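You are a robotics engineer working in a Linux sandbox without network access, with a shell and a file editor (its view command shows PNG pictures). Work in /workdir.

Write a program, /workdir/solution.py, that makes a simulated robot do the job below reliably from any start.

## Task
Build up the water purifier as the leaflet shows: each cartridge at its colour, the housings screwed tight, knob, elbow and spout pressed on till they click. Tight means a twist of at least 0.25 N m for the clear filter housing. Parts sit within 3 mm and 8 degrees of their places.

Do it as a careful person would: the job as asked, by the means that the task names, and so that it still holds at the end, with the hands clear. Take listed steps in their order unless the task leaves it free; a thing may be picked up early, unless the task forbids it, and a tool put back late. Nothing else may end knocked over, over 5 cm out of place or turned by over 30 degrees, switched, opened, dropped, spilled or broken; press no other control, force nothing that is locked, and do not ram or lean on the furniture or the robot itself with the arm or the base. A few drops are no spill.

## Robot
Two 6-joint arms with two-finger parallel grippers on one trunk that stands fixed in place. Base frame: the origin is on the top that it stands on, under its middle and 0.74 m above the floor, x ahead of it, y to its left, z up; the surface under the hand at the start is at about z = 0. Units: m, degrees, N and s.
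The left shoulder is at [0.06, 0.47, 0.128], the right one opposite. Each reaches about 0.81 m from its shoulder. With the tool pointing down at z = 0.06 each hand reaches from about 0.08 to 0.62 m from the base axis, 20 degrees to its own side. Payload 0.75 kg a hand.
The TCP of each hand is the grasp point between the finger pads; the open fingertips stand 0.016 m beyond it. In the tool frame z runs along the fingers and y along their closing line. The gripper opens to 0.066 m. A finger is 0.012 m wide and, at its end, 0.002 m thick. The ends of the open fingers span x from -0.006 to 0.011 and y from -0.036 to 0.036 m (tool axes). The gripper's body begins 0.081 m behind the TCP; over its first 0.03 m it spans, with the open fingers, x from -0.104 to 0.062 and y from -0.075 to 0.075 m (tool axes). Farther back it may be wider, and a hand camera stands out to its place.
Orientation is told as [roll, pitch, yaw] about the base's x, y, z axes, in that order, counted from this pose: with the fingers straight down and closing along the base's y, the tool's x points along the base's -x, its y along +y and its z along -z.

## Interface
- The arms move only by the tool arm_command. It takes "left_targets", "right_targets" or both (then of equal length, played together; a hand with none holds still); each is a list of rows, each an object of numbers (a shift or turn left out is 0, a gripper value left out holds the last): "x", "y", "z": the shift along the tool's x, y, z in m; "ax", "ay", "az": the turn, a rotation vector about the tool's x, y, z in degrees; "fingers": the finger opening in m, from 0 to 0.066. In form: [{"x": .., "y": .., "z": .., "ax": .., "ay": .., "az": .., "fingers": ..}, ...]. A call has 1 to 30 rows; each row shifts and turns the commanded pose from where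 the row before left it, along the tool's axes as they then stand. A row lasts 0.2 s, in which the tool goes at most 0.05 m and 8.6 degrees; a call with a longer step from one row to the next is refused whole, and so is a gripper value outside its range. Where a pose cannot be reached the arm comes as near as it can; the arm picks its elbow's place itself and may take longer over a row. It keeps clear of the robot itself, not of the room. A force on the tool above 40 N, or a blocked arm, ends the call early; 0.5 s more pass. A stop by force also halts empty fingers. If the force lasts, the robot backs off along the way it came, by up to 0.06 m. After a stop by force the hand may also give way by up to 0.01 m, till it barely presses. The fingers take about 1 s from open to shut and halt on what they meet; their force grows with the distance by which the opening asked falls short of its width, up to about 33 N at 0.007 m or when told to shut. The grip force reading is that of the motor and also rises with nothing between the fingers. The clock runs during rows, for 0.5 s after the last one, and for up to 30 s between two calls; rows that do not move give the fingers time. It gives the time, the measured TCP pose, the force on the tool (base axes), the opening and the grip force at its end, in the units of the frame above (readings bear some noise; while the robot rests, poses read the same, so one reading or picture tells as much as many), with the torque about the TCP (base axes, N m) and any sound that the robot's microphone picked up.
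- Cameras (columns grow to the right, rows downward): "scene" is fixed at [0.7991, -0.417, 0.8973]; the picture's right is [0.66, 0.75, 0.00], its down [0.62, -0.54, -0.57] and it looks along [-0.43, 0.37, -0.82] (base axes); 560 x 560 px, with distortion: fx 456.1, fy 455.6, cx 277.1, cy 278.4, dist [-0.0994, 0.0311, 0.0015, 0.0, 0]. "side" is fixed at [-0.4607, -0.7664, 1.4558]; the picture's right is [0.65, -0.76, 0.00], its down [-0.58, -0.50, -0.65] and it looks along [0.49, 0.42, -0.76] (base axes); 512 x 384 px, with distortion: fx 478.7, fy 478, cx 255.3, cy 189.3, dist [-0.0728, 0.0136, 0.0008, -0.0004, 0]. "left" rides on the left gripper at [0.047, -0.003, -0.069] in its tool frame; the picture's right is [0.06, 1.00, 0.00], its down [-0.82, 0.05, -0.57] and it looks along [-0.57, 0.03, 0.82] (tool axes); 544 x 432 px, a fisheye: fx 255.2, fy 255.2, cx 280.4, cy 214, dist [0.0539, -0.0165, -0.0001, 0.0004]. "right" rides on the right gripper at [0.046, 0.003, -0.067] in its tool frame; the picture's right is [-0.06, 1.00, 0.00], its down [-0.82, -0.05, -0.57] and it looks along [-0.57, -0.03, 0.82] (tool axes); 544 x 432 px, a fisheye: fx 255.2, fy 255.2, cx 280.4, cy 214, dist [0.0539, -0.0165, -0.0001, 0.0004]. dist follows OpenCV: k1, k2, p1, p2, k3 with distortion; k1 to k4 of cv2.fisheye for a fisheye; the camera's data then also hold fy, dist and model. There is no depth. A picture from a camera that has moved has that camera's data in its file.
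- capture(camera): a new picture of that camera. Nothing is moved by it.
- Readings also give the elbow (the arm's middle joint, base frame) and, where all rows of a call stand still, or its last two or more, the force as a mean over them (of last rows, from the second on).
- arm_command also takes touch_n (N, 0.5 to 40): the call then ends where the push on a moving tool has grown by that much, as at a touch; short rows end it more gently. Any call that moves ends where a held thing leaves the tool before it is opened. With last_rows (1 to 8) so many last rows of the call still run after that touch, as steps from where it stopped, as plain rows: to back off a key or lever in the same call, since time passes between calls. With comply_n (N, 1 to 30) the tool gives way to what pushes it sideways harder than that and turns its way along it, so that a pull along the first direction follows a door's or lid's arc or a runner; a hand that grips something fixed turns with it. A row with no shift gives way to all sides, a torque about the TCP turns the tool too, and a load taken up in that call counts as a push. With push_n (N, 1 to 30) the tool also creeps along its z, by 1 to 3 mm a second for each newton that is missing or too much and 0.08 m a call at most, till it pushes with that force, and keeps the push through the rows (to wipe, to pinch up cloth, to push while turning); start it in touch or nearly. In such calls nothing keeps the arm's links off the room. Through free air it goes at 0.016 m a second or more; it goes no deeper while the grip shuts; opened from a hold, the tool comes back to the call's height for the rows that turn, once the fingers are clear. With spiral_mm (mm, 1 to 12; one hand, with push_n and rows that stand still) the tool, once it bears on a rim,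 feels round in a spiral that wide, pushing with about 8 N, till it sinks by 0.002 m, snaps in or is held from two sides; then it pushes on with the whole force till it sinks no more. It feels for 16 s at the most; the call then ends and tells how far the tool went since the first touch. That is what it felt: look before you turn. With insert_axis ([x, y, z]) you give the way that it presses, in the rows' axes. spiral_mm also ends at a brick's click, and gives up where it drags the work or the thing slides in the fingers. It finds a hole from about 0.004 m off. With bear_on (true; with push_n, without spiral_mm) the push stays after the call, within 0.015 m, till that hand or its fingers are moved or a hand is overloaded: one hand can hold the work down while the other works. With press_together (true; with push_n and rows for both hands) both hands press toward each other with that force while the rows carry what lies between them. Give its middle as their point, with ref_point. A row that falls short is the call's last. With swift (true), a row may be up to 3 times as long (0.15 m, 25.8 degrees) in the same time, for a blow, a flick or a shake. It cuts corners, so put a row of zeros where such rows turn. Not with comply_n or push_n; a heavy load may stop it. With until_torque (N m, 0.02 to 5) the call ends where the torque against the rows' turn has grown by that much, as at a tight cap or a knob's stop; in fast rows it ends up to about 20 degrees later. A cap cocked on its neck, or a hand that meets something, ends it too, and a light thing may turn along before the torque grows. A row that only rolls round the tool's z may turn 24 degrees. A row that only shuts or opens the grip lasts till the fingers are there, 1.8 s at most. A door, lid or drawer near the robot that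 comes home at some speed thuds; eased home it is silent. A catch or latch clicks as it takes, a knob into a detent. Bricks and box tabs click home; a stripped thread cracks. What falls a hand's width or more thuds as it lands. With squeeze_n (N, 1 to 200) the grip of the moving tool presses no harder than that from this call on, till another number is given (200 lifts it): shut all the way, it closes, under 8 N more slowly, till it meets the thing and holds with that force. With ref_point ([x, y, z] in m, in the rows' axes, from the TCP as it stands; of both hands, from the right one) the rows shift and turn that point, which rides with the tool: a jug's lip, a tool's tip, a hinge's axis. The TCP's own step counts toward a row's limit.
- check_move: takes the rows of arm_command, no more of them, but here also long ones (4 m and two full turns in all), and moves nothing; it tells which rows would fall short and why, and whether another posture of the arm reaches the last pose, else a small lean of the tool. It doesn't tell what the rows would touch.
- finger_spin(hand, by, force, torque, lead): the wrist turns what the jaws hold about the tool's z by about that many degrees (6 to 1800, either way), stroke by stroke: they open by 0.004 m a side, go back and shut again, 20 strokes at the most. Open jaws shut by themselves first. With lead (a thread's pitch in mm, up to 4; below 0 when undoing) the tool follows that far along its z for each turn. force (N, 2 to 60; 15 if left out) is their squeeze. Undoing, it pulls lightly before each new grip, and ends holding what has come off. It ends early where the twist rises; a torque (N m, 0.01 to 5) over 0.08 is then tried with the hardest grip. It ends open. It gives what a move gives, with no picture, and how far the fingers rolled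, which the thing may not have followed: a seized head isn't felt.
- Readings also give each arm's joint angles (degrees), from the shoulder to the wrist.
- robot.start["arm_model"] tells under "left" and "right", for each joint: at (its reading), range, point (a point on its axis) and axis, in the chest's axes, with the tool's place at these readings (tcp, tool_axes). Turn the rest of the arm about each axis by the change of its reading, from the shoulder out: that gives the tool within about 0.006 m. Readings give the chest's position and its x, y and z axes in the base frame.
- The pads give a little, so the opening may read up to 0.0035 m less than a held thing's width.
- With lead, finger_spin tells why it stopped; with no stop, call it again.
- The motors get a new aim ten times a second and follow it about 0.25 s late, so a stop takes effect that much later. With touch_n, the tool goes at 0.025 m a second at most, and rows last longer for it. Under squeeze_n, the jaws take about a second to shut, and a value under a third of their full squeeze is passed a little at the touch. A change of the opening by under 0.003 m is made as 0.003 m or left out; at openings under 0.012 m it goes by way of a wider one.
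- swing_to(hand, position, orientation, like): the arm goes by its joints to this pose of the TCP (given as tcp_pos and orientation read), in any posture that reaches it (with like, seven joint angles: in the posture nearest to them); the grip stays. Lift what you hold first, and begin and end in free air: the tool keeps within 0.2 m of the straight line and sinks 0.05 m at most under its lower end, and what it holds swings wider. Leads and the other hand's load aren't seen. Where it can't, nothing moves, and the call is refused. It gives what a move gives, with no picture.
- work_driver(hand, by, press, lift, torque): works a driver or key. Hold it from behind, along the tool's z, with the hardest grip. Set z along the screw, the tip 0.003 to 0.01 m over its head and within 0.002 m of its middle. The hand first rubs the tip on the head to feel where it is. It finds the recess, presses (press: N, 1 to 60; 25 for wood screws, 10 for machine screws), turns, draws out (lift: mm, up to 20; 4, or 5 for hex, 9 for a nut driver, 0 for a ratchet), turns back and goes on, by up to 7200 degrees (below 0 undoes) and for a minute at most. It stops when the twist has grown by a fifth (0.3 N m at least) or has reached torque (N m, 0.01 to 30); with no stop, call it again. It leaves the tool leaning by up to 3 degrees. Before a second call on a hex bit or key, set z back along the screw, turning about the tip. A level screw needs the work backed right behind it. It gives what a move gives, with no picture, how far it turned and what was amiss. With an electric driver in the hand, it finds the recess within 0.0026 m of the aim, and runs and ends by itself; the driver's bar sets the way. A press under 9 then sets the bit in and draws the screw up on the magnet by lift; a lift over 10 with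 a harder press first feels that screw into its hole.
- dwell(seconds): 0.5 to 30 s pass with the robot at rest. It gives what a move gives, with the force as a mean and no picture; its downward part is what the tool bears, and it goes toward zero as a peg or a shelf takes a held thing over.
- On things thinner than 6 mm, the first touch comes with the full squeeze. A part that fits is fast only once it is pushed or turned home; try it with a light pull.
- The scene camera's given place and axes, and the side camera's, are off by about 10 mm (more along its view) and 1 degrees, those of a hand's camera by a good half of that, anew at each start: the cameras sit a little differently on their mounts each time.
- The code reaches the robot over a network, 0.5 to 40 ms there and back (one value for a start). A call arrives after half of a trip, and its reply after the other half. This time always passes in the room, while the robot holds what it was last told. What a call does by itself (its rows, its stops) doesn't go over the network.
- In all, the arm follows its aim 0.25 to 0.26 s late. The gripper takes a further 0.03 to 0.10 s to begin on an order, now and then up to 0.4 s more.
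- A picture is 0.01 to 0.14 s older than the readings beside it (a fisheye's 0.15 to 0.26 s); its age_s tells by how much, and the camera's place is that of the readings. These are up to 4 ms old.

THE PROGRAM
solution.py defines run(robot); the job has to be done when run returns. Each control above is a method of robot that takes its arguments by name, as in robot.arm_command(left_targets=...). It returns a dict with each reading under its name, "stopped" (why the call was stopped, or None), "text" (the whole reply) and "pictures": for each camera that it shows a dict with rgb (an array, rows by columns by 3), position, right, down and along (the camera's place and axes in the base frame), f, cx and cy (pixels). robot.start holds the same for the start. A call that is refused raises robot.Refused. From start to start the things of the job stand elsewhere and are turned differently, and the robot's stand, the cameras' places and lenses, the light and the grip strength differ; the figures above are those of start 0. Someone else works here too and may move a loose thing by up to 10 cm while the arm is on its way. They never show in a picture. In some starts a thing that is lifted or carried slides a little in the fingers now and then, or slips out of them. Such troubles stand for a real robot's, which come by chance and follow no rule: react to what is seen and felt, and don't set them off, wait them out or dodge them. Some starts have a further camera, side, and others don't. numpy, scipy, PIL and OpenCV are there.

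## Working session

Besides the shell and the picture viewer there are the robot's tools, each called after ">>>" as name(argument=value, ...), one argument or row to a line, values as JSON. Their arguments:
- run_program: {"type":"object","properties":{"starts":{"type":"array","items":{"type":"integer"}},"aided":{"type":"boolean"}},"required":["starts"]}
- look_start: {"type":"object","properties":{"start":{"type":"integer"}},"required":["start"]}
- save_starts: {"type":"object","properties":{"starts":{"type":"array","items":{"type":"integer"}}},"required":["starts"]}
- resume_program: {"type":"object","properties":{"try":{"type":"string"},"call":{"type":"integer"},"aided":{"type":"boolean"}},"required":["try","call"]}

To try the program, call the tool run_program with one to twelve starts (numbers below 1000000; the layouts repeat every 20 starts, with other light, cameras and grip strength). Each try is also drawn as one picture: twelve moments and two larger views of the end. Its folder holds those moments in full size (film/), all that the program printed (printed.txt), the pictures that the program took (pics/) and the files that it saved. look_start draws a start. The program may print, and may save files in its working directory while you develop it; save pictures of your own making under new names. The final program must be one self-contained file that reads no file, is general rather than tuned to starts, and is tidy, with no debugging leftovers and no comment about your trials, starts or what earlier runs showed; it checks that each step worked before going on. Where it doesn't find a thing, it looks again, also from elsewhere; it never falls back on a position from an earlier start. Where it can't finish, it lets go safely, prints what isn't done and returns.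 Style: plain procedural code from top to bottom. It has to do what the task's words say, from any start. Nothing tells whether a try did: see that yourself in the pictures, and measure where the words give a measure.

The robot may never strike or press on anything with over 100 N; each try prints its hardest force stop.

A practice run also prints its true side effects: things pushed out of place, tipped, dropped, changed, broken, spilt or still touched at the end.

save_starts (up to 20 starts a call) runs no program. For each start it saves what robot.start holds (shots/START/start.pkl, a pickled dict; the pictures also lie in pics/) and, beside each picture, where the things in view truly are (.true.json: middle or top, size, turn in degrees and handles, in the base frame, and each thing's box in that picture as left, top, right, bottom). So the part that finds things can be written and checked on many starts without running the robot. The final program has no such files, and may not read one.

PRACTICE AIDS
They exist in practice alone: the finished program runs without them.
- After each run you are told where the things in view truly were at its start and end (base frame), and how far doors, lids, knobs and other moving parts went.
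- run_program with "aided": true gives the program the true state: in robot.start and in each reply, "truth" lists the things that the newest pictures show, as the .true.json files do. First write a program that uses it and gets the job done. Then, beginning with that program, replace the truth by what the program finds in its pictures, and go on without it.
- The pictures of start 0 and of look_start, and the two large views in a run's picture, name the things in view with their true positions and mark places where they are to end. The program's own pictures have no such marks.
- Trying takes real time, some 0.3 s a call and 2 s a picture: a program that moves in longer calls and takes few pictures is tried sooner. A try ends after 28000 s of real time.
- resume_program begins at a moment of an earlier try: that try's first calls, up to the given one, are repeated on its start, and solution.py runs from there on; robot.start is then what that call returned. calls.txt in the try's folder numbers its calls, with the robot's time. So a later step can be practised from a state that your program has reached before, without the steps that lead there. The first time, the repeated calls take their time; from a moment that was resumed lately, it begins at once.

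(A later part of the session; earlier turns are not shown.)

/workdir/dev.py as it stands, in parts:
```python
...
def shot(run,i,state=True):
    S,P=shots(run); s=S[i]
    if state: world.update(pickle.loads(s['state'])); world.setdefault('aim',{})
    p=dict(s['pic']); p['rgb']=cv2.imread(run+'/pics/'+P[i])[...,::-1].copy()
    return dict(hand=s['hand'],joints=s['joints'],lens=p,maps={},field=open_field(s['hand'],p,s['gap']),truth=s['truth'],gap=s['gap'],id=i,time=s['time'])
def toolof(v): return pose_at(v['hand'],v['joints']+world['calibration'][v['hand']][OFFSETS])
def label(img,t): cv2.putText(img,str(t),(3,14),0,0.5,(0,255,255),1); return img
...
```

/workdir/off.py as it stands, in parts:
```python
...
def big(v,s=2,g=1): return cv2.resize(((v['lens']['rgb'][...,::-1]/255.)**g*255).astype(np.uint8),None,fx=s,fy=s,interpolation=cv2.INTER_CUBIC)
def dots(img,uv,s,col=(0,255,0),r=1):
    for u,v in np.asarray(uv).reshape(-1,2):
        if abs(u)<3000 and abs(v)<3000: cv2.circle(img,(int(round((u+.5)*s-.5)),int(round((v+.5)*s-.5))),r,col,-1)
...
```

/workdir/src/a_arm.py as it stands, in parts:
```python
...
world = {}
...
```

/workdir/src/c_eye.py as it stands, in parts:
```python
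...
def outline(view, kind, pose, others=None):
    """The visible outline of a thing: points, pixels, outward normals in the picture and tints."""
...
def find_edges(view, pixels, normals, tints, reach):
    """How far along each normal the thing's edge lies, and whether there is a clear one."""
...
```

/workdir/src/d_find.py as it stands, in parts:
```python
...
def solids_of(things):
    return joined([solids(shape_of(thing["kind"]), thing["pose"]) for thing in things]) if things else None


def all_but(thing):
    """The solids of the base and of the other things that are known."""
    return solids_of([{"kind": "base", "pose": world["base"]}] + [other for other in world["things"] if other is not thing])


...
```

>>> run_program(
  starts=[60,61,62,63,64,66,67,68],
  aided=true,
)

```text
start 60: the simulator could not run this start; take another

start 61: the program ran to its end; ended at 1525 s after 1150 calls; force stops 0; side effects: none; picture: runs/031_start61/film.png
truly, at the start (base frame, m): purifier base middle [0.415, -0.071, 0.029], turned -91.0 degrees; red sealing ring middle [0.26, 0.323, 0.013], turned -90.0 degrees; white filter cartridge middle [0.417, 0.22, 0.047], turned 123.0 degrees; blue cartridge stopper middle [0.485, 0.353, 0.013], turned -136.0 degrees; red sealing ring middle [0.26, 0.235, 0.013], turned -90.0 degrees; black filter cartridge middle [0.43, 0.147, 0.047], turned -90.0 degrees; blue cartridge stopper middle [0.345, 0.235, 0.013], turned -90.0 degrees; red sealing ring middle [0.26, 0.147, 0.013], turned -90.0 degrees; orange filter cartridge middle [0.441, 0.296, 0.047], turned -1.0 degrees; blue cartridge stopper middle [0.345, 0.147, 0.013], turned -90.0 degrees; clear filter housing middle [0.426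, -0.283, 0.061], turned -89.0 degrees; clear filter housing middle [0.457, -0.389, 0.061], turned -89.0 degrees; clear filter housing middle [0.428, -0.459, 0.061], turned -89.0 degrees; blue inlet elbow middle [0.342, -0.429, 0.012], turned 38.0 degrees; black flow knob middle [0.257, -0.474, 0.014], turned -16.0 degrees; swan neck spout middle [0.305, -0.302, 0.076], turned -89.0 degrees
truly, at the end (base frame, m): purifier base middle [0.248, 0.003, 0.029], turned -4.0 degrees; red sealing ring middle [0.337, 0.024, 0.032], turned -51.0 degrees; white filter cartridge middle [0.162, 0.038, 0.087], turned 118.0 degrees; blue cartridge stopper middle [0.162, 0.039, 0.13], turned 158.0 degrees; red sealing ring middle [0.25, 0.031, 0.032], turned -64.0 degrees; black filter cartridge middle [0.25, 0.031, 0.087], turned -79.0 degrees; blue cartridge stopper middle [0.25, 0.031, 0.13], turned -111.0 degrees; red sealing ring middle [0.162, 0.038, 0.032], turned -65.0 degrees; orange filter cartridge middle [0.338, 0.025, 0.087], turned -31.0 degrees; blue cartridge stopper middle [0.338, 0.025, 0.13], turned -119.0 degrees; clear filter housing middle [0.163, 0.038, 0.091], turned -54.0 degrees; clear filter housing middle [0.25, 0.031, 0.091], turned -69.0 degrees; clear filter housing middle [0.338, 0.025, 0.091], turned 66.0 degrees; blue inlet elbow middle [0.131, -0.044, 0.048], turned -10.0 degrees; black flow knob middle [0.245, -0.041, 0.044], turned -66.0 degrees; swan neck spout middle [0.355, -0.071, 0.095], turned -3.0 degrees
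The purifier is built up.

start 62: the simulator could not run this start; take another

start 63: the program ran to its end; ended at 1387 s after 1005 calls; force stops 0; side effects: none; picture: runs/031_start63/film.png
truly, at the start (base frame, m): purifier base middle [0.359, -0.014, 0.029], turned 43.0 degrees; red sealing ring middle [0.31, 0.373, 0.013], turned -90.0 degrees; white filter cartridge middle [0.446, 0.319, 0.047], turned 173.0 degrees; blue cartridge stopper middle [0.528, 0.237, 0.013], turned -92.0 degrees; red sealing ring middle [0.31, 0.285, 0.013], turned -90.0 degrees; black filter cartridge middle [0.499, 0.174, 0.047], turned -107.0 degrees; blue cartridge stopper middle [0.448, 0.398, 0.013], turned 116.0 degrees; red sealing ring middle [0.31, 0.197, 0.013], turned -90.0 degrees; orange filter cartridge middle [0.511, 0.367, 0.047], turned 28.0 degrees; blue cartridge stopper middle [0.395, 0.197, 0.013], turned -90.0 degrees; clear filter housing middle [0.48, -0.237, 0.061], turned -90.0 degrees; clear filter housing middle [0.48, -0.325, 0.061], turned -90.0 degrees; clear filter housing middle [0.49, -0.399, 0.032], turned 139.0 degrees; blue inlet elbow middle [0.373, -0.35, 0.022], turned -90.0 degrees; black flow knob middle [0.289, -0.427, 0.014], turned 29.0 degrees; swan neck spout middle [0.359, -0.255, 0.076], turned -90.0 degrees
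truly, at the end (base frame, m): purifier base middle [0.247, 0.004, 0.029], turned -4.0 degrees; red sealing ring middle [0.337, 0.026, 0.032], turned -53.0 degrees; white filter cartridge middle [0.162, 0.038, 0.087], turned 93.0 degrees; blue cartridge stopper middle [0.337, 0.026, 0.13], turned -157.0 degrees; red sealing ring middle [0.249, 0.032, 0.032], turned -66.0 degrees; black filter cartridge middle [0.249, 0.032, 0.087], turned -65.0 degrees; blue cartridge stopper middle [0.162, 0.038, 0.13], turned 52.0 degrees; red sealing ring middle [0.161, 0.039, 0.032], turned -66.0 degrees; orange filter cartridge middle [0.337, 0.026, 0.087], turned -6.0 degrees; blue cartridge stopper middle [0.249, 0.033, 0.13], turned -109.0 degrees; clear filter housing middle [0.162, 0.039, 0.091], turned -99.0 degrees; clear filter housing middle [0.25, 0.032, 0.091], turned -24.0 degrees; clear filter housing middle [0.337, 0.025, 0.091], turned -102.0 degrees; blue inlet elbow middle [0.132, -0.043, 0.048], turned -2.0 degrees; black flow knob middle [0.244, -0.04, 0.044], turned 11.0 degrees; swan neck spout middle [0.353, -0.071, 0.095], turned -6.0 degrees
The purifier is built up.

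start 64: the program ran to its end; ended at 1904 s after 1495 calls; force stops 0; side effects: none; picture: runs/031_start64/film.png
truly, at the start (base frame, m): purifier base middle [0.344, 0.002, 0.029], turned 11.0 degrees; red sealing ring middle [0.31, 0.373, 0.013], turned -90.0 degrees; white filter cartridge middle [0.48, 0.257, 0.047], turned 170.0 degrees; blue cartridge stopper middle [0.559, 0.282, 0.01], turned -134.0 degrees; red sealing ring middle [0.31, 0.285, 0.013], turned -90.0 degrees; black filter cartridge middle [0.515, 0.174, 0.047], turned -9.0 degrees; blue cartridge stopper middle [0.396, 0.322, 0.013], turned -139.0 degrees; red sealing ring middle [0.31, 0.197, 0.013], turned -90.0 degrees; orange filter cartridge middle [0.45, 0.384, 0.047], turned -45.0 degrees; blue cartridge stopper middle [0.426, 0.18, 0.013], turned -155.0 degrees; clear filter housing middle [0.474, -0.234, 0.061], turned -90.0 degrees; clear filter housing middle [0.473, -0.322, 0.061], turned -90.0 degrees; clear filter housing middle [0.491, -0.399, 0.031], turned 149.0 degrees; blue inlet elbow middle [0.38, -0.287, 0.012], turned 39.0 degrees; black flow knob middle [0.301, -0.372, 0.014], turned 74.0 degrees; swan neck spout middle [0.353, -0.252, 0.076], turned -90.0 degrees
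truly, at the end (base frame, m): purifier base middle [0.251, 0.005, 0.029], turned -2.0 degrees; red sealing ring middle [0.34, 0.03, 0.032], turned -60.0 degrees; white filter cartridge middle [0.164, 0.037, 0.087], turned 121.0 degrees; blue cartridge stopper middle [0.252, 0.034, 0.13], turned 151.0 degrees; red sealing ring middle [0.252, 0.033, 0.032], turned -61.0 degrees; black filter cartridge middle [0.252, 0.033, 0.087], turned 92.0 degrees; blue cartridge stopper middle [0.34, 0.03, 0.13], turned -172.0 degrees; red sealing ring middle [0.164, 0.037, 0.032], turned -76.0 degrees; orange filter cartridge middle [0.341, 0.03, 0.087], turned -79.0 degrees; blue cartridge stopper middle [0.164, 0.038, 0.13], turned -177.0 degrees; clear filter housing middle [0.164, 0.037, 0.091], turned -117.0 degrees; clear filter housing middle [0.252, 0.033, 0.091], turned -21.0 degrees; clear filter housing middle [0.34, 0.03, 0.091], turned -80.0 degrees; blue inlet elbow middle [0.137, -0.046, 0.048], turned -5.0 degrees; black flow knob middle [0.249, -0.039, 0.044], turned 73.0 degrees; swan neck spout middle [0.378, -0.262, 0.011], turned 36.0 degrees
stopper 1: it is no longer where it was seen
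elbow: it does not go into its place
spout: it does not go into its place
spout: it is not to be found
spout: it is not to be found
spout: it is not to be found
spout: it is not to be found
Stopped: it could not be fitted
Not done: spout

start 66: the program crashed; ended at 1399 s after 1007 calls; force stops 1, the hardest at 75 N; side effects: purifier elbow is still touched; picture: runs/031_start66/film.png
truly, at the start (base frame, m): purifier base middle [0.339, 0.031, 0.029], turned -95.0 degrees; red sealing ring middle [0.26, 0.423, 0.013], turned -90.0 degrees; white filter cartridge middle [0.409, 0.321, 0.047], turned -92.0 degrees; blue cartridge stopper middle [0.358, 0.435, 0.013], turned -2.0 degrees; red sealing ring middle [0.26, 0.335, 0.013], turned -90.0 degrees; black filter cartridge middle [0.453, 0.241, 0.047], turned -173.0 degrees; blue cartridge stopper middle [0.34, 0.356, 0.013], turned 11.0 degrees; red sealing ring middle [0.26, 0.247, 0.013], turned -90.0 degrees; orange filter cartridge middle [0.427, 0.399, 0.047], turned -48.0 degrees; blue cartridge stopper middle [0.462, 0.089, 0.009], turned 4.0 degrees; clear filter housing middle [0.43, -0.187, 0.061], turned -90.0 degrees; clear filter housing middle [0.444, -0.313, 0.032], turned -119.0 degrees; clear filter housing middle [0.334, -0.482, 0.028], turned -8.0 degrees; blue inlet elbow middle [0.368, -0.315, 0.012], turned -35.0 degrees; black flow knob middle [0.298, -0.365, 0.014], turned 134.0 degrees; swan neck spout middle [0.309, -0.205, 0.076], turned -90.0 degrees
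truly, at the end (base frame, m): purifier base middle [0.246, 0.004, 0.029], turned -6.0 degrees; red sealing ring middle [0.336, 0.023, 0.032], turned -54.0 degrees; white filter cartridge middle [0.162, 0.041, 0.087], turned -98.0 degrees; blue cartridge stopper middle [0.336, 0.024, 0.13], turned -52.0 degrees; red sealing ring middle [0.249, 0.032, 0.032], turned -64.0 degrees; black filter cartridge middle [0.249, 0.032, 0.087], turned 107.0 degrees; blue cartridge stopper middle [0.249, 0.031, 0.13], turned -26.0 degrees; red sealing ring middle [0.161, 0.041, 0.032], turned -52.0 degrees; orange filter cartridge middle [0.336, 0.023, 0.087], turned -84.0 degrees; blue cartridge stopper middle [0.162, 0.042, 0.13], turned 67.0 degrees; clear filter housing middle [0.162, 0.041, 0.091], turned -41.0 degrees; clear filter housing middle [0.249, 0.032, 0.091], turned -71.0 degrees; clear filter housing middle [0.337, 0.023, 0.091], turned -50.0 degrees; blue inlet elbow middle [0.403, -0.299, 0.182], turned -49.0 degrees; black flow knob middle [0.242, -0.039, 0.044], turned 69.0 degrees; swan neck spout middle [0.335, -0.209, 0.011], turned 52.0 degrees
robot_link.py", line 68, in call
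    return self._answer()
           ~~~~~~~~~~~~^^
Refused: it found no way there; nothing moved

During handling of the above exception, another exception occurred:

Traceback (most recent call last):
  File "solution.py", line 2024, in run
    try: real_run(robot)
         ~~~~~~~~^^^^^^^
  File "solution.py", line 1904, in run
    build_on(*to_do[0])
    ~~~~~~~~^^^^^^^^^^^
  File "solution.py", line 1955, in new
    fn(*a,**k); return old(*a,**k)
                       ~~~^^^^^^^^
  File "solution.py", line 1824, in build_on
    hand, thing = (set_ring if kind == "ring" else set_part)(thing, seat)
                  ~~~~~~~~~~~~~~~~~~~~~~~~~~~~~~~~~~~~~~~~~~^^^^^^^^^^^^^
  File "solution.py", line 1708, in set_part
    leg = fetch(thing, turns_of(offer) if kind in ROUND else [offer], entry)
  File "solution.py", line 1656, in fetch
    lower(leg)
    ~~~~~^^^^^
  File "solution.py", line 1947, in new
    r=old(*a,**k)
  File "solution.py", line 1592, in lower
    goal = line_up(leg, aside)
  File "solution.py", line 1947, in new
    r=old(*a,**k)
  File "solution.py", line 1563, in line_up
    travel(hand, shifted(place @ invert(load["in_hand"]), (leg["entry"] + 0.022) * UP))
    ~~~~~~^^^^^^^^^^^^^^^^^^^^^^^^^^^^^^^^^^^^^^^^^^^^^^^^^^^^^^^^^^^^^^^^^^^^^^^^^^^^^
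  File "solution.py", line 1037, in travel
    swing(hand, q)
    ~~~~~^^^^^^^^^
  File "solution.py", line 209, in swing
    return play({hand: [q]})
  File "solution.py", line 246, in play
    if command(rows, **options)["stopped"]:
       ~~~~~~~^^^^^^^^^^^^^^^^^
  File "solution.py", line 1947, in new
    r=old(*a,**k)
  File "solution.py", line 218, in command
    reply = call("arm_command", **{hand + "_targets": own for hand, own in rows.items()}, **options)
  File "solution.py", line 1947, in new
    r=old(*a,**k)
  File "solution.py", line 188, in call
    reply = getattr(world["robot"], name)(**arguments)
Refused: row 1 steps farther than a row can; nothing moved

start 67: the simulator could not run this start; take another

start 68: the program ran to its end; ended at 1383 s after 1015 calls; force stops 1, the hardest at 43 N; side effects: none; picture: runs/031_start68/film.png
truly, at the start (base frame, m): purifier base middle [0.362, 0.081, 0.029], turned 23.0 degrees; red sealing ring middle [0.31, 0.473, 0.013], turned -90.0 degrees; white filter cartridge middle [0.517, 0.368, 0.047], turned 11.0 degrees; blue cartridge stopper middle [0.531, 0.46, 0.013], turned -4.0 degrees; red sealing ring middle [0.31, 0.385, 0.013], turned -90.0 degrees; black filter cartridge middle [0.501, 0.297, 0.047], turned -29.0 degrees; blue cartridge stopper middle [0.388, 0.401, 0.013], turned -146.0 degrees; red sealing ring middle [0.31, 0.297, 0.013], turned -90.0 degrees; orange filter cartridge middle [0.48, 0.473, 0.047], turned -90.0 degrees; blue cartridge stopper middle [0.395, 0.297, 0.013], turned -90.0 degrees; clear filter housing middle [0.46, -0.121, 0.061], turned -78.0 degrees; clear filter housing middle [0.491, -0.251, 0.032], turned 117.0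 degrees; clear filter housing middle [0.428, -0.432, 0.028], turned 161.0 degrees; blue inlet elbow middle [0.374, -0.212, 0.012], turned 169.0 degrees; black flow knob middle [0.335, -0.398, 0.01], turned 89.0 degrees; swan neck spout middle [0.346, -0.164, 0.076], turned -78.0 degrees
truly, at the end (base frame, m): purifier base middle [0.256, 0.003, 0.029], turned -4.0 degrees; red sealing ring middle [0.347, 0.025, 0.032], turned 114.0 degrees; white filter cartridge middle [0.171, 0.037, 0.087], turned 1.0 degrees; blue cartridge stopper middle [0.346, 0.025, 0.13], turned -67.0 degrees; red sealing ring middle [0.258, 0.031, 0.032], turned -54.0 degrees; black filter cartridge middle [0.258, 0.031, 0.087], turned -108.0 degrees; blue cartridge stopper middle [0.258, 0.032, 0.13], turned 166.0 degrees; red sealing ring middle [0.17, 0.037, 0.032], turned -64.0 degrees; orange filter cartridge middle [0.346, 0.025, 0.087], turned -138.0 degrees; blue cartridge stopper middle [0.17, 0.038, 0.13], turned -138.0 degrees; clear filter housing middle [0.258, 0.031, 0.091], turned -41.0 degrees; clear filter housing middle [0.346, 0.025, 0.091], turned -115.0 degrees; clear filter housing middle [0.171, 0.037, 0.091], turned -83.0 degrees; blue inlet elbow middle [0.391, -0.211, 0.012], turned 163.0 degrees; black flow knob middle [0.334, -0.392, 0.01], turned 88.0 degrees; swan neck spout middle [0.369, -0.165, 0.077], turned -73.0 degrees
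knob: stopped in row 1 (right hand): the force on the tool passed its limit at 43 N (the readings are from after the stop); the commanded pose is now the measured one
knob: it is not between the fingers as it should be
knob: it is not between the fingers as it should be
knob: it is not between the fingers as it should be
knob: it is not between the fingers as it should be
Stopped: it could not be fitted
Not done: knob, elbow, spout
```

```bash
cd /workdir && ls runs | tail -8; for s in 60 62 67; do ls runs/031_start$s 2>/dev/null | head; tail -3 runs/031_start$s/out.txt 2>/dev/null; done; free -m; sed -n '/===== elbow/,$p' runs/031_start64/out.txt | cut -c1-200
```

```text
031_start60
031_start61
031_start62
031_start63
031_start64
031_start66
031_start67
031_start68
out.txt
pics
printed.txt
solution.py
 113.1 calibrated 20 rms 0.84 base [443.7  28.6] -90.8 | true [442.  27.] -91
out.txt
pics
printed.txt
solution.py
 119.9 calibrated 20 rms 0.79 base [324.9  20.2] -164.0 | true [324.  24.] -163
out.txt
pics
printed.txt
solution.py
 117.4 calibrated 20 rms 0.77 base [305.7 -71.8] 170.3 | true [305. -70.] 170
               total        used        free      shared  buff/cache   available
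Mem:            3984         293        3768          13          92        3691
Swap:              0           0           0
1287.3 ===== elbow cpu 142 calls 804 pics 152
1299.3  examine #152 True elbow [ 379.8 -290.9   11.8] y33 t91 | err [-0.2 -0.3 -0.2] y39.0 t90 share 0.88  
1299.3  plan right cost 8.9 final False tilts 31 60 point [  0. -12.  27.]
1317.0  picked #154 ('elbow', 0.76, 39) elbow [ 381.1 -291.1   38.1] y33 t91 | err [ 0.1 -0.5 -0.9] y42.0 t90 g 0.0398
1324.4   load #155 [(0.71, 30), (0.47, 19), (0.11, 4)] d [ 0.1  0.5 -0.8] [ 0.5 -0.3 -0.6]
1324.4   base #155 (0.78, 69) 88 d [ 0.8 -0.1  0.9] -0.2
1328.2   load #156 [(0.75, 27), (0.68, 25), (0.35, 14)] d [ 0.2 -0.   0.2] [ 0.1 -2.3 -0.1]
1328.2   base #156 (0.86, 51) 59 d [0.1 0.9 0.8] -0.5
1332.2  lined up onbase [105.4 -55.8  70.6] t0.2 | true [106.  -55.3  70. ] y-31 t2 z[0.051, 0.088]
1334.9  lowered onbase [105.8 -55.7  53.5] t0.5 | true [106.  -54.3  53. ] y-31 t1 z[0.034, 0.071] F[0.7, -0.7, 2.6] T[0.06, 0.21, 0.15] g0.0398
1338.2  released onbase [105.8 -55.7  53.5] t0.5 | true [106.  -54.3  48. ] y-31 t0 z[0.03, 0.066]
1344.8  examine #157 True elbow [353.8 -59.9  48.5] y-35 t1 | err [-1.2 -3.3  0.5] y-33.0 t0 share 0.97  
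1344.8  plan right cost 1.2 final True tilts 15 15 point [ 0.  0. 27.]
1359.1  picked #159 ('elbow', 0.93, 38) elbow [352.4 -61.   80.2] y-34 t1 | err [-1.6 -3.3  0.2] y-32.0 t1 g 0.0166
1364.2   load #160 [(1.0, 20), (1.0, 19), (0.26, 6)] d [-0.4 -0.  -0.2] [-0.2  0.1 -0.4]
1364.2   base #160 (0.81, 13) 16 d [ 0.7 -0.4 -0.3] 0.1
1369.0   load #161 [(0.91, 10), (0.38, 6), (0.17, 4)] d [-0.   0.   0.2] [-0.   0.  -0.2]
1369.0   base #161 (0.9, 9) 10 d [0.6 0.7 0.1] 0.5
1371.1  lined up onbase [-111.   -57.5   66.5] t0.2 | true [-111.2  -53.9   66. ] y1 t2 z[0.048, 0.085]
1376.3   load #162 [(0.95, 18), (0.89, 17), (0.14, 3)] d [-0.4 -0.1 -0.3] [-0.1  0.2 -0.3]
1376.3   base #162 (0.86, 12) 14 d [ 0.4 -0.4 -0.3] 0.2
1380.8   load #163 [(0.93, 14), (0.38, 5), (0.15, 3)] d [ 0.2  0.  -0.4] [ 0.1 -0.2  0.2]
1380.8   base #163 (1.0, 9) 9 d [0.5 0.5 0.1] 0.4
1382.8  lined up onbase [-111.3  -56.1   67.1] t0.1 | true [-112.2  -52.9   67. ] y0 t2 z[0.049, 0.086]
1387.9   load #164 [(0.79, 15), (0.7, 14), (0.23, 5)] d [-0.4  0.1 -0. ] [-0.1  0.2 -0.2]
1387.9   base #164 (0.81, 13) 16 d [ 0.4 -0.1 -0.4] 0.4
1394.2   load #165 [(0.6, 9), (0.29, 4), (0.21, 4)] d [0. 0. 0.] [0. 0. 0.]
1394.2   base #165 (0.7, 7) 10 d [0.6 0.3 0.1] 0.3
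1395.4  lined up onbase [-111.   -60.    68.2] t0.1 | true [-111.   -57.9   70. ] y1 t7 z[0.049, 0.09]
1400.6   load #166 [(0.74, 14), (0.74, 14), (0.15, 3)] d [ 0.3  0.2 -0.8] [-0.  -0.8 -0.1]
1400.6   base #166 (0.88, 7) 8 d [ 0.3  0.2 -0.1] 0.4
1404.2   load #167 [(0.5, 8), (0.21, 3), (0.1, 2)] d [0. 0. 0.] [0. 0. 0.]
1404.2   base #167 (0.89, 8) 9 d [0.6 0.5 0.2] 0.2
1408.0  lined up onbase [-113.1  -56.6   68.2] t0.1 | true [-113.2  -54.    71. ] y1 t14 z[0.048, 0.093]
1412.9   load #168 [(0.67, 12), (0.63, 12), (0.17, 4)] d [ 0.1  0.  -0.8] [-0.1 -0.1  0. ]
1412.9   base #168 (1.0, 12) 12 d [ 0.1  0.1 -0.2] 0.4
1417.3   load #169 [(0.67, 10), (0.18, 2), (0.11, 2)] d [-0.1  0.2 -0.8] [0.  0.3 0.1]
1417.3   base #169 (0.77, 10) 13 d [-0.1 -0.5  0.1] -0.3
1417.3  lined up onbase [-110.3  -57.8   67.4] t0.3 | true [-109.2  -54.8   70. ] y4 t19 z[0.046, 0.094]
1420.4 PRINT elbow: it does not go into its place
1432.0  released onbase [ 130.1 -405.2   24.7] t0.2 | true [ 117.  -428.2   12. ] y-26 t90 z[0.001, 0.023]
1438.0   base #170 (0.75, 87) 116 d [-0.5 -0.4 -0.8] 0.1
1438.0 seek base [250.5   0.9] -2.8 | true [251.   5.] -2
1447.7  examine #171 True elbow [ 349.  -430.2   12.1] y-19 t91 | err [-3.5  0.8  0.1] y-28.0 t90 share 0.96  
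1447.7  plan right cost 9.8 final False tilts 32 60 point [  0. -12.  27.]
1461.9  picked #173 ('elbow', 0.88, 45) elbow [ 348.1 -429.8   39.9] y-22 t91 | err [-4.4 -1.7 -1.1] y-35.0 t90 g 0.0401
1470.8   load #174 [(0.74, 32), (0.86, 37), (0.24, 11)] d [1.3 0.1 3.5] [-0.5 -1.   1.4]
1470.8   base #174 (0.0, 0) 0.0 d [0. 0. 0.] 0.0
1475.3   load #175 [(0.91, 39), (0.88, 38), (0.18, 7)] d [-0.1  0.   0.8] [-0.3  0.4  0.8]
1475.3   base #175 (0.0, 0) 0.0 d [0. 0. 0.] 0.0
1475.3  lined up onbase [118.7 -56.1  67.6] t1.0 | true [115.1 -57.   68. ] y26 t0 z[0.049, 0.086]
1480.5   load #176 [(0.88, 38), (0.88, 38), (0.09, 4)] d [ 0.2  0.1 -0.3] [-0.1  0.6  0.4]
1480.5   base #176 (0.0, 0) 0.0 d [0. 0. 0.] 0.0
1486.8   load #177 [(0.93, 40), (0.88, 38), (0.21, 8)] d [ 0.   0.  -0.1] [ 0.1 -0.   0.2]
1486.8   base #177 (0.0, 0) 0.0 d [0. 0. 0.] 0.0
1488.9  lined up onbase [120.6 -55.2  69.7] t0.2 | true [117. -56.  70.] y26 t2 z[0.051, 0.088]
1491.7  lowered onbase [119.6 -54.8  50.6] t0.6 | true [116. -55.  51.] y26 t1 z[0.032, 0.069] F[0.9, 1.5, 4.2] T[0.04, 0.24, 0.07] g0.0396
1495.0  released onbase [119.6 -54.8  50.6] t0.6 | true [116. -55.  48.] y24 t0 z[0.03, 0.066]
1501.7  examine #178 True elbow [365.9 -61.   47.7] y21 t0 | err [ 1.4 -3.  -0.3] y22.0 t0 share 0.91  
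1501.7  plan right cost 1.3 final True tilts 15 15 point [ 0.  0. 27.]
1514.6  picked #180 ('elbow', 0.85, 34) elbow [366.1 -62.   75.2] y21 t1 | err [ 0.6 -3.   0.2] y21.0 t1 g 0.0166
1520.0   load #181 [(1.0, 19), (1.0, 20), (0.17, 4)] d [ 0.2  0.2 -0.4] [-0.  -0.2 -0.1]
1520.0   base #181 (0.93, 14) 15 d [ 0.7  0.2 -0.4] -0.2
1522.9   load #182 [(0.87, 13), (0.36, 5), (0.15, 3)] d [-0.1  0.1 -1.4] [-0.1 -1.5 -0. ]
1522.9   base #182 (1.0, 9) 9 d [0.8 0.5 0.1] 0.4
1526.7  lined up onbase [-111.2  -58.3   65.9] t0.3 | true [-112.2  -54.9   64. ] y0 t0 z[0.046, 0.082]
1529.1  lowered onbase [-111.2  -57.6   51.3] t0.2 | true [-112.2  -53.9   49. ] y0 t0 z[0.031, 0.067] F[-0.4, -0.5, 8.4] T[-0.34, -0.02, 0.06] g0.0166
1530.4   bear 7 [-0.5 -0.3  2.1] F[0.9, 4.5, 10.3] T[0.27, -0.04, -0.04] g0.0166 [0.031, 0.067]
1533.8  released onbase [-111.3  -58.1   51.2] t0.1 | true [-113.1  -56.    49. ] y-3 t5 z[0.029, 0.069]
1535.0   base #183 (0.96, 22) 23 d [ 0.7 -1.6 -0.5] 0.4
1535.0  placed ('elbow', 0.88, 37) onbase [-112.   -57.5   49. ] t0.0 | true [-113.1  -56.    49. ] y-3 t5 z[0.029, 0.069]
1541.0   bear 7 [1.  0.6 2.1] F[0.3, -2.8, 7.3] T[0.28, -0.2, 0.05] g0.0053 [0.03, 0.068]
1542.1   bear 13 [1.5 1.3 1.8] F[0.8, 2.3, 15.3] T[-0.02, -0.05, 0.03] g0.0053 [0.03, 0.068]
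1543.2   ! arm_command  snap
1543.2   bear 18 [2.2 2.3 0.7] F[1.8, 9.7, 18.4] T[-0.19, -0.18, 0.09] g0.0053 [0.029, 0.067]
1545.4  pushed onbase [-112.   -57.5   48. ] t0.0 | true [-113.2  -55.    48. ] y-3 t0 z[0.03, 0.066]
1546.5   base #184 (1.0, 4) 4 d [ 0.8 -0.  -0.2] 0.2
1546.5  CONFIRMED ('elbow', 0.91, 29) onbase [-112.   -57.5   48. ] t0.0 | true [-113.2  -55.    48. ] y-3 t0 z[0.03, 0.066]
1546.5 ===== spout cpu 152 calls 995 pics 185
1554.9  examine #185 True spout [ 352.7 -257.4   76.1] y-91 t3 | err [-2.8 -0.3  0.1] y-90.0 t3 share 0.64  
1554.9  plan right cost 0.5 final True tilts 3 0 point [ 0.  0. 60.]
1567.5  picked #187 ('spout', 0.82, 23) spout [ 350.6 -258.   110.8] y-90 t3 | err [-4.9 -0.9 -0.2] y-90.0 t3 g 0.0077
1573.3   load #188 [(0.0, 0), (0.33, 2), (0.0, 0)] d [0. 0. 0.] [0. 0. 0.]
1573.3   base #188 (1.0, 2) 2 d [ 0.7 -0.  -0.2] 0.0
1579.6   load #189 [(0.33, 1), (0.29, 2), (0.5, 4)] d [0. 0. 0.] [0. 0. 0.]
1579.6   base #189 (1.0, 1) 1 d [0.3 0.1 0. ] 0.1
1583.4  lined up onbase [113.  -67.8 113.6] t0.2 | true [111.3 -65.2 108. ] y-2 t2 z[0.042, 0.175]
1588.4   load #190 [(0.5, 2), (0.4, 2), (0.38, 3)] d [0. 0. 0.] [0. 0. 0.]
1588.4   base #190 (1.0, 5) 5 d [ 0.6  0.3 -0.2] 0.2
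1592.1   load #191 [(0.2, 1), (0.14, 1), (0.25, 2)] d [0. 0. 0.] [0. 0. 0.]
1592.1   base #191 (1.0, 2) 2 d [ 0.3 -0.  -0. ] 0.1
1593.3  lined up onbase [112.1 -66.3 112.4] t0.1 | true [110.3 -64.2 109. ] y-3 t0 z[0.044, 0.175]
1598.2   load #192 [(0.33, 2), (0.5, 3), (0.5, 4)] d [0. 0. 0.] [0. 0. 0.]
1598.2   base #192 (0.75, 3) 4 d [ 0.3  0.2 -0.2] 0.0
1601.9   load #193 [(0.33, 2), (0.5, 3), (0.56, 5)] d [0. 0. 0.] [0. 0. 0.]
1601.9   base #193 (0.0, 0) 0.0 d [0. 0. 0.] 0.0
1601.9  lined up onbase [112.2 -70.5 111.4] t0.1 | true [110.4 -67.2 111. ] y-3 t5 z[0.043, 0.179]
1607.1   load #194 [(0.2, 1), (0.25, 2), (0.27, 3)] d [0. 0. 0.] [0. 0. 0.]
1607.1   base #194 (0.5, 2) 4 d [0. 0. 0.] 0.0
1610.0   load #195 [(0.0, 0), (0.12, 1), (0.08, 1)] d [0. 0. 0.] [0. 0. 0.]
1610.0   base #195 (0.0, 0) 0.0 d [0. 0. 0.] 0.0
1613.8  lined up onbase [110.9 -68.  111.3] t0.1 | true [108.3 -64.3 113. ] y-4 t9 z[0.044, 0.183]
1618.6   load #196 [(0.0, 0), (0.0, 0), (0.0, 0)] d [0. 0. 0.] [0. 0. 0.]
1618.6   base #196 (1.0, 2) 2 d [ 0.6 -0.  -0.2] 0.0
1625.1   load #197 [(0.0, 0), (0.0, 0), (0.0, 0)] d [0. 0. 0.] [0. 0. 0.]
1625.1   base #197 (0.0, 0) 0.0 d [0. 0. 0.] 0.0
1629.0  lined up onbase [113.2 -67.2 111.8] t0.2 | true [110.2 -62.2 116. ] y-5 t14 z[0.045, 0.187]
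1631.8 PRINT spout: it does not go into its place
1644.5  released onbase [  73.8 -307.8   68.7] t0.2 | true [ 136.2 -262.4   11. ] y38 t93 z[-0.001, 0.023]
1649.9   base #198 (0.78, 91) 117 d [-0.4  0.  -0.9] 0.0
1649.9 seek base [250.1   1. ] -2.8 | true [251.   5.] -2
1658.8  examine #199 False spout [ 309.2 -310.1   68.7] y-63 t0 | err [-68.  -44.1  57.7] y36.0 t93 share 0.00  [('spout', 0.04, 5), ('spout', 0.12, 8), ('spout', 0.33, 10), ('spout', 0.2, 8), ('spout
1720.3 search #201 spou0:0.06@[367. 523.] hold0:0.15@[ 74. 522.]
1733.8  examine #219 False spout [367.6 523.   74. ] y-119 t2 | err [ -9.5 789.   63. ] y36.0 t93 share 0.22  [('spout', 0.22, 22), ('spout', 0.15, 13), ('spout', 0.17, 17), ('spout', 0.1, 12), ('spou
1784.8 search #221 spou0:0.07@[566.  70.] hold0:0.27@[ 379. -354.]
1802.8  examine #237 False spout [566.8  70.2  71.6] y-27 t2 | err [189.7 336.2  60.6] y36.0 t93 share 0.30  [('spout', 0.2, 26), ('spout', 0.27, 32), ('spout', 0.18, 19), ('spout', 0.17, 18), ('spout
1863.6 search #239 spou0:0.06@[399. 546.] hold0:0.13@[ 76. 522.]
1877.9  examine #257 False spout [399.2 546.5  74.7] y-44 t2 | err [ 22.1 812.5  63.7] y36.0 t93 share 0.20  [('spout', 0.14, 14), ('spout', 0.2, 20), ('spout', 0.14, 16), ('spout', 0.11, 8), ('spout'
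1877.9 PRINT spout: it is not to be found
1885.0   base #259 (0.68, 62) 91 d [ 0.7  0.1 -0.5] 0.2
1885.0 seek base [250.1   1. ] -2.8 | true [251.   5.] -2
1885.0 PRINT spout: it is not to be found
1890.2   base #260 (0.64, 58) 91 d [ 1.3 -0.1 -0.4] 0.1
1890.2 seek base [250.1   1. ] -2.8 | true [251.   5.] -2
1890.2 PRINT spout: it is not to be found
1895.4   base #261 (0.65, 60) 92 d [ 1.3  0.7 -0.4] 0.1
1895.4 seek base [250.1   1. ] -2.8 | true [251.   5.] -2
1895.4 PRINT spout: it is not to be found
1900.6   base #262 (0.64, 54) 84 d [ 0.7  0.4 -0.6] 0.2
1900.6 seek base [250.1   1. ] -2.8 | true [251.   5.] -2
1900.6 PRINT Stopped: it could not be fitted
1903.8 PRINT Not done: spout
1903.8 END cpu 176 calls 1232 pics 263
```

```bash
cd /workdir && sed -n '/===== elbow/,$p' runs/031_start66/out.txt | cut -c1-200 | head -30; echo; sed -n '/===== knob/,$p' runs/031_start68/out.txt | cut -c1-200 | head -40; grep -h search runs/031_start6[468]/out.txt | cut -c1-700
```

```text
1334.2 ===== elbow cpu 134 calls 811 pics 150
1344.4  examine #150 True elbow [ 371.2 -315.4   12.3] y-18 t88 | err [1.7 0.1 0.3] y-35.0 t90 share 0.88  
1344.4  plan right cost 9.4 final False tilts 29 60 point [  0. -12.  27.]
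1360.3   ! arm_command stopped in row 1 (right hand): the force on the tool passed its limit at 75 N (the readings are from after the 
1361.4 PRINT elbow: it is not between the fingers as it should be
1366.2  released onbase [ 155.5 -297.7   12.6] t88.6 | true [ 187.7 -283.9   12. ] y-53 t90 z[0.001, 0.023]
1373.2   base #153 (0.86, 88) 102 d [-0.5  1.3 -0.7] 0.3
1373.2 seek base [246.9   4.8] -5.8 | true [246.   4.] -6
1383.6  examine #154 True elbow [ 406.6 -299.6   12.6] y-70 t91 | err [ 2.7 -2.3  0.6] y-59.0 t90 share 0.97  
1383.6  plan right cost 10.7 final False tilts 32 60 point [  0. -12.  27.]
1396.8  picked #156 ('elbow', 0.76, 39) elbow [ 405.6 -300.4   42.4] y-69 t91 | err [ 0.7 -3.2  0.4] y-55.0 t90 g 0.04
1398.3 Traceback (most recent call last):
  File "solution.py", line 207, in swing
    reply = call("swing_to", hand=hand, position=pose[:3, 3].tolist(), orientation=angles.tolist(), like=like.tolist())
  File "solution.py", line 1947, in new
    r=old(*a,**k)
  File "solution.py", line 188, in call
    reply = getattr(world["robot"], name)(**arguments)
    return self._answer()
           ~~~~~~~~~~~~^^
Refused: it found no way there; nothing moved

During handling of the above exception, another exception occurred:

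Traceback (most recent call last):
  File "solution.py", line 2024, in run
    try: real_run(robot)

1213.9 ===== knob cpu 178 calls 747 pics 138
1224.4  examine #138 True knob [ 334.6 -397.3    6.7] y0 t0 | err [ 3.2  0.5 -3.3] y89.0 t0 share 0.81  
1224.4  plan right cost 2.5 final True tilts 15 15 point [ 0.  0. 14.]
1235.0   ! arm_command stopped in row 1 (right hand): the force on the tool passed its limit at 43 N (the readings are from after the 
1235.0 PRINT knob: stopped in row 1 (right hand): the force on the tool passed its limit at 43 N (the readings are from after the stop); the commanded pose is now the measured one
1243.2   base #141 (0.82, 88) 107 d [-0.   0.7 -0.3] 0.1
1243.2 seek base [252.3   3.9] -3.6 | true [256.   3.] -4
1252.5  examine #142 True knob [ 334.7 -397.4    6.8] y0 t0 | err [ 3.4 -0.3 -3.2] y89.0 t0 share 0.84  
1252.5  plan right cost 2.4 final True tilts 15 15 point [ 0.  0. 14.]
1268.2 PRINT knob: it is not between the fingers as it should be
1271.6  released onbase [ 105.8 -391.4    6.7] t0.7 | true [ 105.8 -394.6   10. ] y92 t0 z[0.0, 0.019]
1277.4   base #145 (0.9, 98) 109 d [ 0.4  0.2 -0.6] -0.0
1277.4 seek base [252.7   4. ] -3.6 | true [256.   3.] -4
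1286.5  examine #146 True knob [ 333.6 -397.3    7. ] y-151 t1 | err [ 2.9 -0.3 -3. ] y88.0 t0 share 0.83  
1286.5  plan right cost 2.3 final True tilts 14 15 point [ 0.  0. 14.]
1302.5 PRINT knob: it is not between the fingers as it should be
1305.8  released onbase [ 105.2 -390.7    6.9] t0.8 | true [ 104.6 -391.7   10. ] y90 t0 z[0.0, 0.019]
1311.8   base #149 (0.86, 95) 110 d [-0.6  0.1 -0.4] -0.1
1311.8 seek base [252.    4.2] -3.7 | true [256.   3.] -4
1320.9  examine #150 True knob [ 332.4 -394.8    7.2] y-166 t1 | err [ 3.4 -1.  -2.8] y86.0 t0 share 0.81  
1320.9  plan right cost 2.2 final True tilts 14 15 point [ 0.  0. 14.]
1337.2 PRINT knob: it is not between the fingers as it should be
1340.4  released onbase [ 106.8 -387.4    7.5] t1.2 | true [ 104.4 -389.7   10. ] y89 t0 z[0.0, 0.019]
1346.3   base #153 (0.86, 96) 112 d [ 0.1 -0.6 -0.4] 0.0
1346.3 seek base [252.1   3.6] -3.7 | true [256.   3.] -4
1355.5  examine #154 True knob [ 332.9 -392.2    6.6] y180 t1 | err [ 3.8  0.2 -3.4] y85.0 t0 share 0.80  
1355.5  plan right cost 2.6 final True tilts 14 15 point [ 0.  0. 14.]
1371.1 PRINT knob: it is not between the fingers as it should be
1374.7  released onbase [ 108.5 -385.3    6.7] t1.8 | true [ 105.4 -388.6   10. ] y92 t0 z[0.0, 0.019]
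1380.6   base #157 (0.87, 93) 107 d [ 0.1  0.5 -0.3] 0.1
1380.6 seek base [252.2   4.1] -3.6 | true [256.   3.] -4
1380.6 PRINT Stopped: it could not be fitted
1382.8 PRINT Not done: knob, elbow, spout
1382.8 END cpu 184 calls 857 pics 158
 113.5 search #0 hous0:0.39@[ 472. -240.] hous0:0.35@[ 471. -328.] hous1:0.25@[ 488. -405.] oran0:0.59@[451. 378.] blac0:0.47@[514. 168.] whit0:0.39@[480. 251.] ring0:0.91@[310. 192.] ring0:0.91@[310. 280.] ring0:0.90@[311. 368.] stop0:0.93@[396. 317.] stop0:0.86@[426. 174.] elbo2:0.84@[ 379. -292.] stop1:0.57@[559. 276.] spou0:0.23@[ 350. -257.] knob0:0.71@[ 299. -377.] hold0:0.27@[ 376. -352.]
 241.0 search #46 hous0:0.40@[ 472. -240.] hous0:0.34@[ 471. -328.] hous1:0.24@[ 488. -406.] oran0:0.58@[451. 379.] blac0:0.50@[515. 168.] whit0:0.38@[480. 251.] ring0:0.90@[310. 192.] ring0:0.90@[310. 280.] ring0:0.89@[311. 369.] stop0:0.94@[397. 317.] stop0:0.87@[426. 174.] elbo2:0.83@[ 379. -292.] stop1:0.59@[559. 276.] spou0:0.27@[ 350. -257.] knob0:0.78@[ 299. -377.] hold0:0.18@[542. 172.]
1720.3 search #201 spou0:0.06@[367. 523.] hold0:0.15@[ 74. 522.]
1784.8 search #221 spou0:0.07@[566.  70.] hold0:0.27@[ 379. -354.]
1863.6 search #239 spou0:0.06@[399. 546.] hold0:0.13@[ 76. 522.]
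 115.9 search #0 hous0:0.42@[ 432. -188.] hous1:0.38@[ 446. -314.] hous1:0.34@[ 336. -483.] oran0:0.65@[428. 398.] blac0:0.57@[454. 240.] whit0:0.55@[410. 320.] ring0:0.91@[261. 246.] ring0:0.88@[261. 334.] ring0:0.84@[261. 422.] stop0:0.82@[463.  88.] elbo2:0.78@[ 370. -316.] stop0:0.78@[341. 355.] stop0:0.77@[359. 434.] spou0:0.27@[ 309. -206.] knob0:0.80@[ 299. -366.] hold0:0.12@[326. 557.]
 248.8 search #46 hous0:0.42@[ 432. -188.] hous1:0.38@[ 446. -314.] hous1:0.34@[ 336. -482.] oran0:0.67@[427. 398.] blac0:0.57@[454. 240.] whit0:0.55@[410. 320.] ring0:0.90@[260. 246.] ring0:0.88@[260. 334.] ring0:0.84@[260. 422.] stop0:0.83@[463.  88.] stop0:0.80@[340. 355.] elbo2:0.79@[ 370. -316.] stop0:0.76@[358. 434.] spou0:0.31@[ 309. -206.] knob0:0.83@[ 299. -366.] hold0:0.15@[326. 558.]
 113.8 search #0 hous0:0.43@[ 457. -121.] hous1:0.42@[ 427. -431.] hous1:0.33@[ 488. -250.] oran0:0.60@[473. 474.] blac0:0.51@[495. 298.] whit0:0.45@[510. 370.] ring0:0.94@[304. 297.] ring0:0.93@[303. 385.] ring0:0.90@[303. 473.] stop0:0.89@[389. 298.] stop0:0.80@[381. 402.] elbo2:0.71@[ 370. -211.] stop0:0.65@[524. 461.] spou0:0.22@[ 341. -164.] knob0:0.50@[ 334. -397.] hold0:0.28@[ 388. -251.]
 253.7 search #46 hous1:0.43@[ 427. -431.] hous0:0.41@[ 457. -121.] hous1:0.33@[ 488. -250.] oran0:0.64@[473. 474.] blac0:0.48@[495. 299.] whit0:0.43@[511. 370.] ring0:0.94@[304. 297.] ring0:0.92@[303. 385.] ring0:0.89@[303. 473.] stop0:0.88@[389. 298.] stop0:0.80@[381. 402.] elbo2:0.75@[ 370. -211.] stop0:0.63@[524. 461.] spou0:0.20@[ 341. -164.] knob0:0.48@[ 334. -397.] hold0:0.30@[ 389. -251.]
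```

```bash
cd /workdir && cat >> dev.py <<'EOF'
def overlay(R,i,kinds=('base','load'),s=1):
    v=shot(R,i); im=big(v,s); h=v['hand']; L=None
    if h in world['held']: L={'kind':world['held'][h]['kind'],'pose':toolof(v)@world['held'][h]['in_hand']}
    items=[]
    for k in kinds:
        if k=='base': items.append(('base',world['base'],solids_of([L]) if L else None))
        elif k=='load':
            if L: items.append((L['kind'],L['pose'],all_but(None)))
        else: items+=[(k,t['pose'],all_but(t)) for t in world['things'] if t['kind']==k]
    for k,P,o in items:
        try: pts,px,nr,ti=outline(v,k,P,o)
        except Exception: continue
        if not len(px): continue
        off,cl=find_edges(v,px,nr,ti,2); ok=cl&(abs(off)<1.5); dots(im,px[ok],s,(0,255,0)); dots(im,px[~ok],s,(0,0,255))
    return label(im,f'{R[-2:]}:{i}')
def sheet_of(ims,n=3,f='m.png'):
    ims=ims+[0*ims[0]]*(-len(ims)%n); cv2.imwrite(f,np.vstack([np.hstack(ims[k:k+n]) for k in range(0,len(ims),n)]))
EOF
cat > t37.py <<'EOF'
exec(open('dev.py').read())
R='runs/031_start64'
sheet_of([overlay(R,i) for i in (160,161,183,188,189,187)]+[overlay('runs/031_start66',i,('elbow',)) for i in (151,152)]+[overlay('runs/031_start68',140,('knob',))])
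EOF
python3 t37.py; dmesg 2>/dev/null | tail -5; cat runs/031_start60/printed.txt
```

```text
(no output)
```

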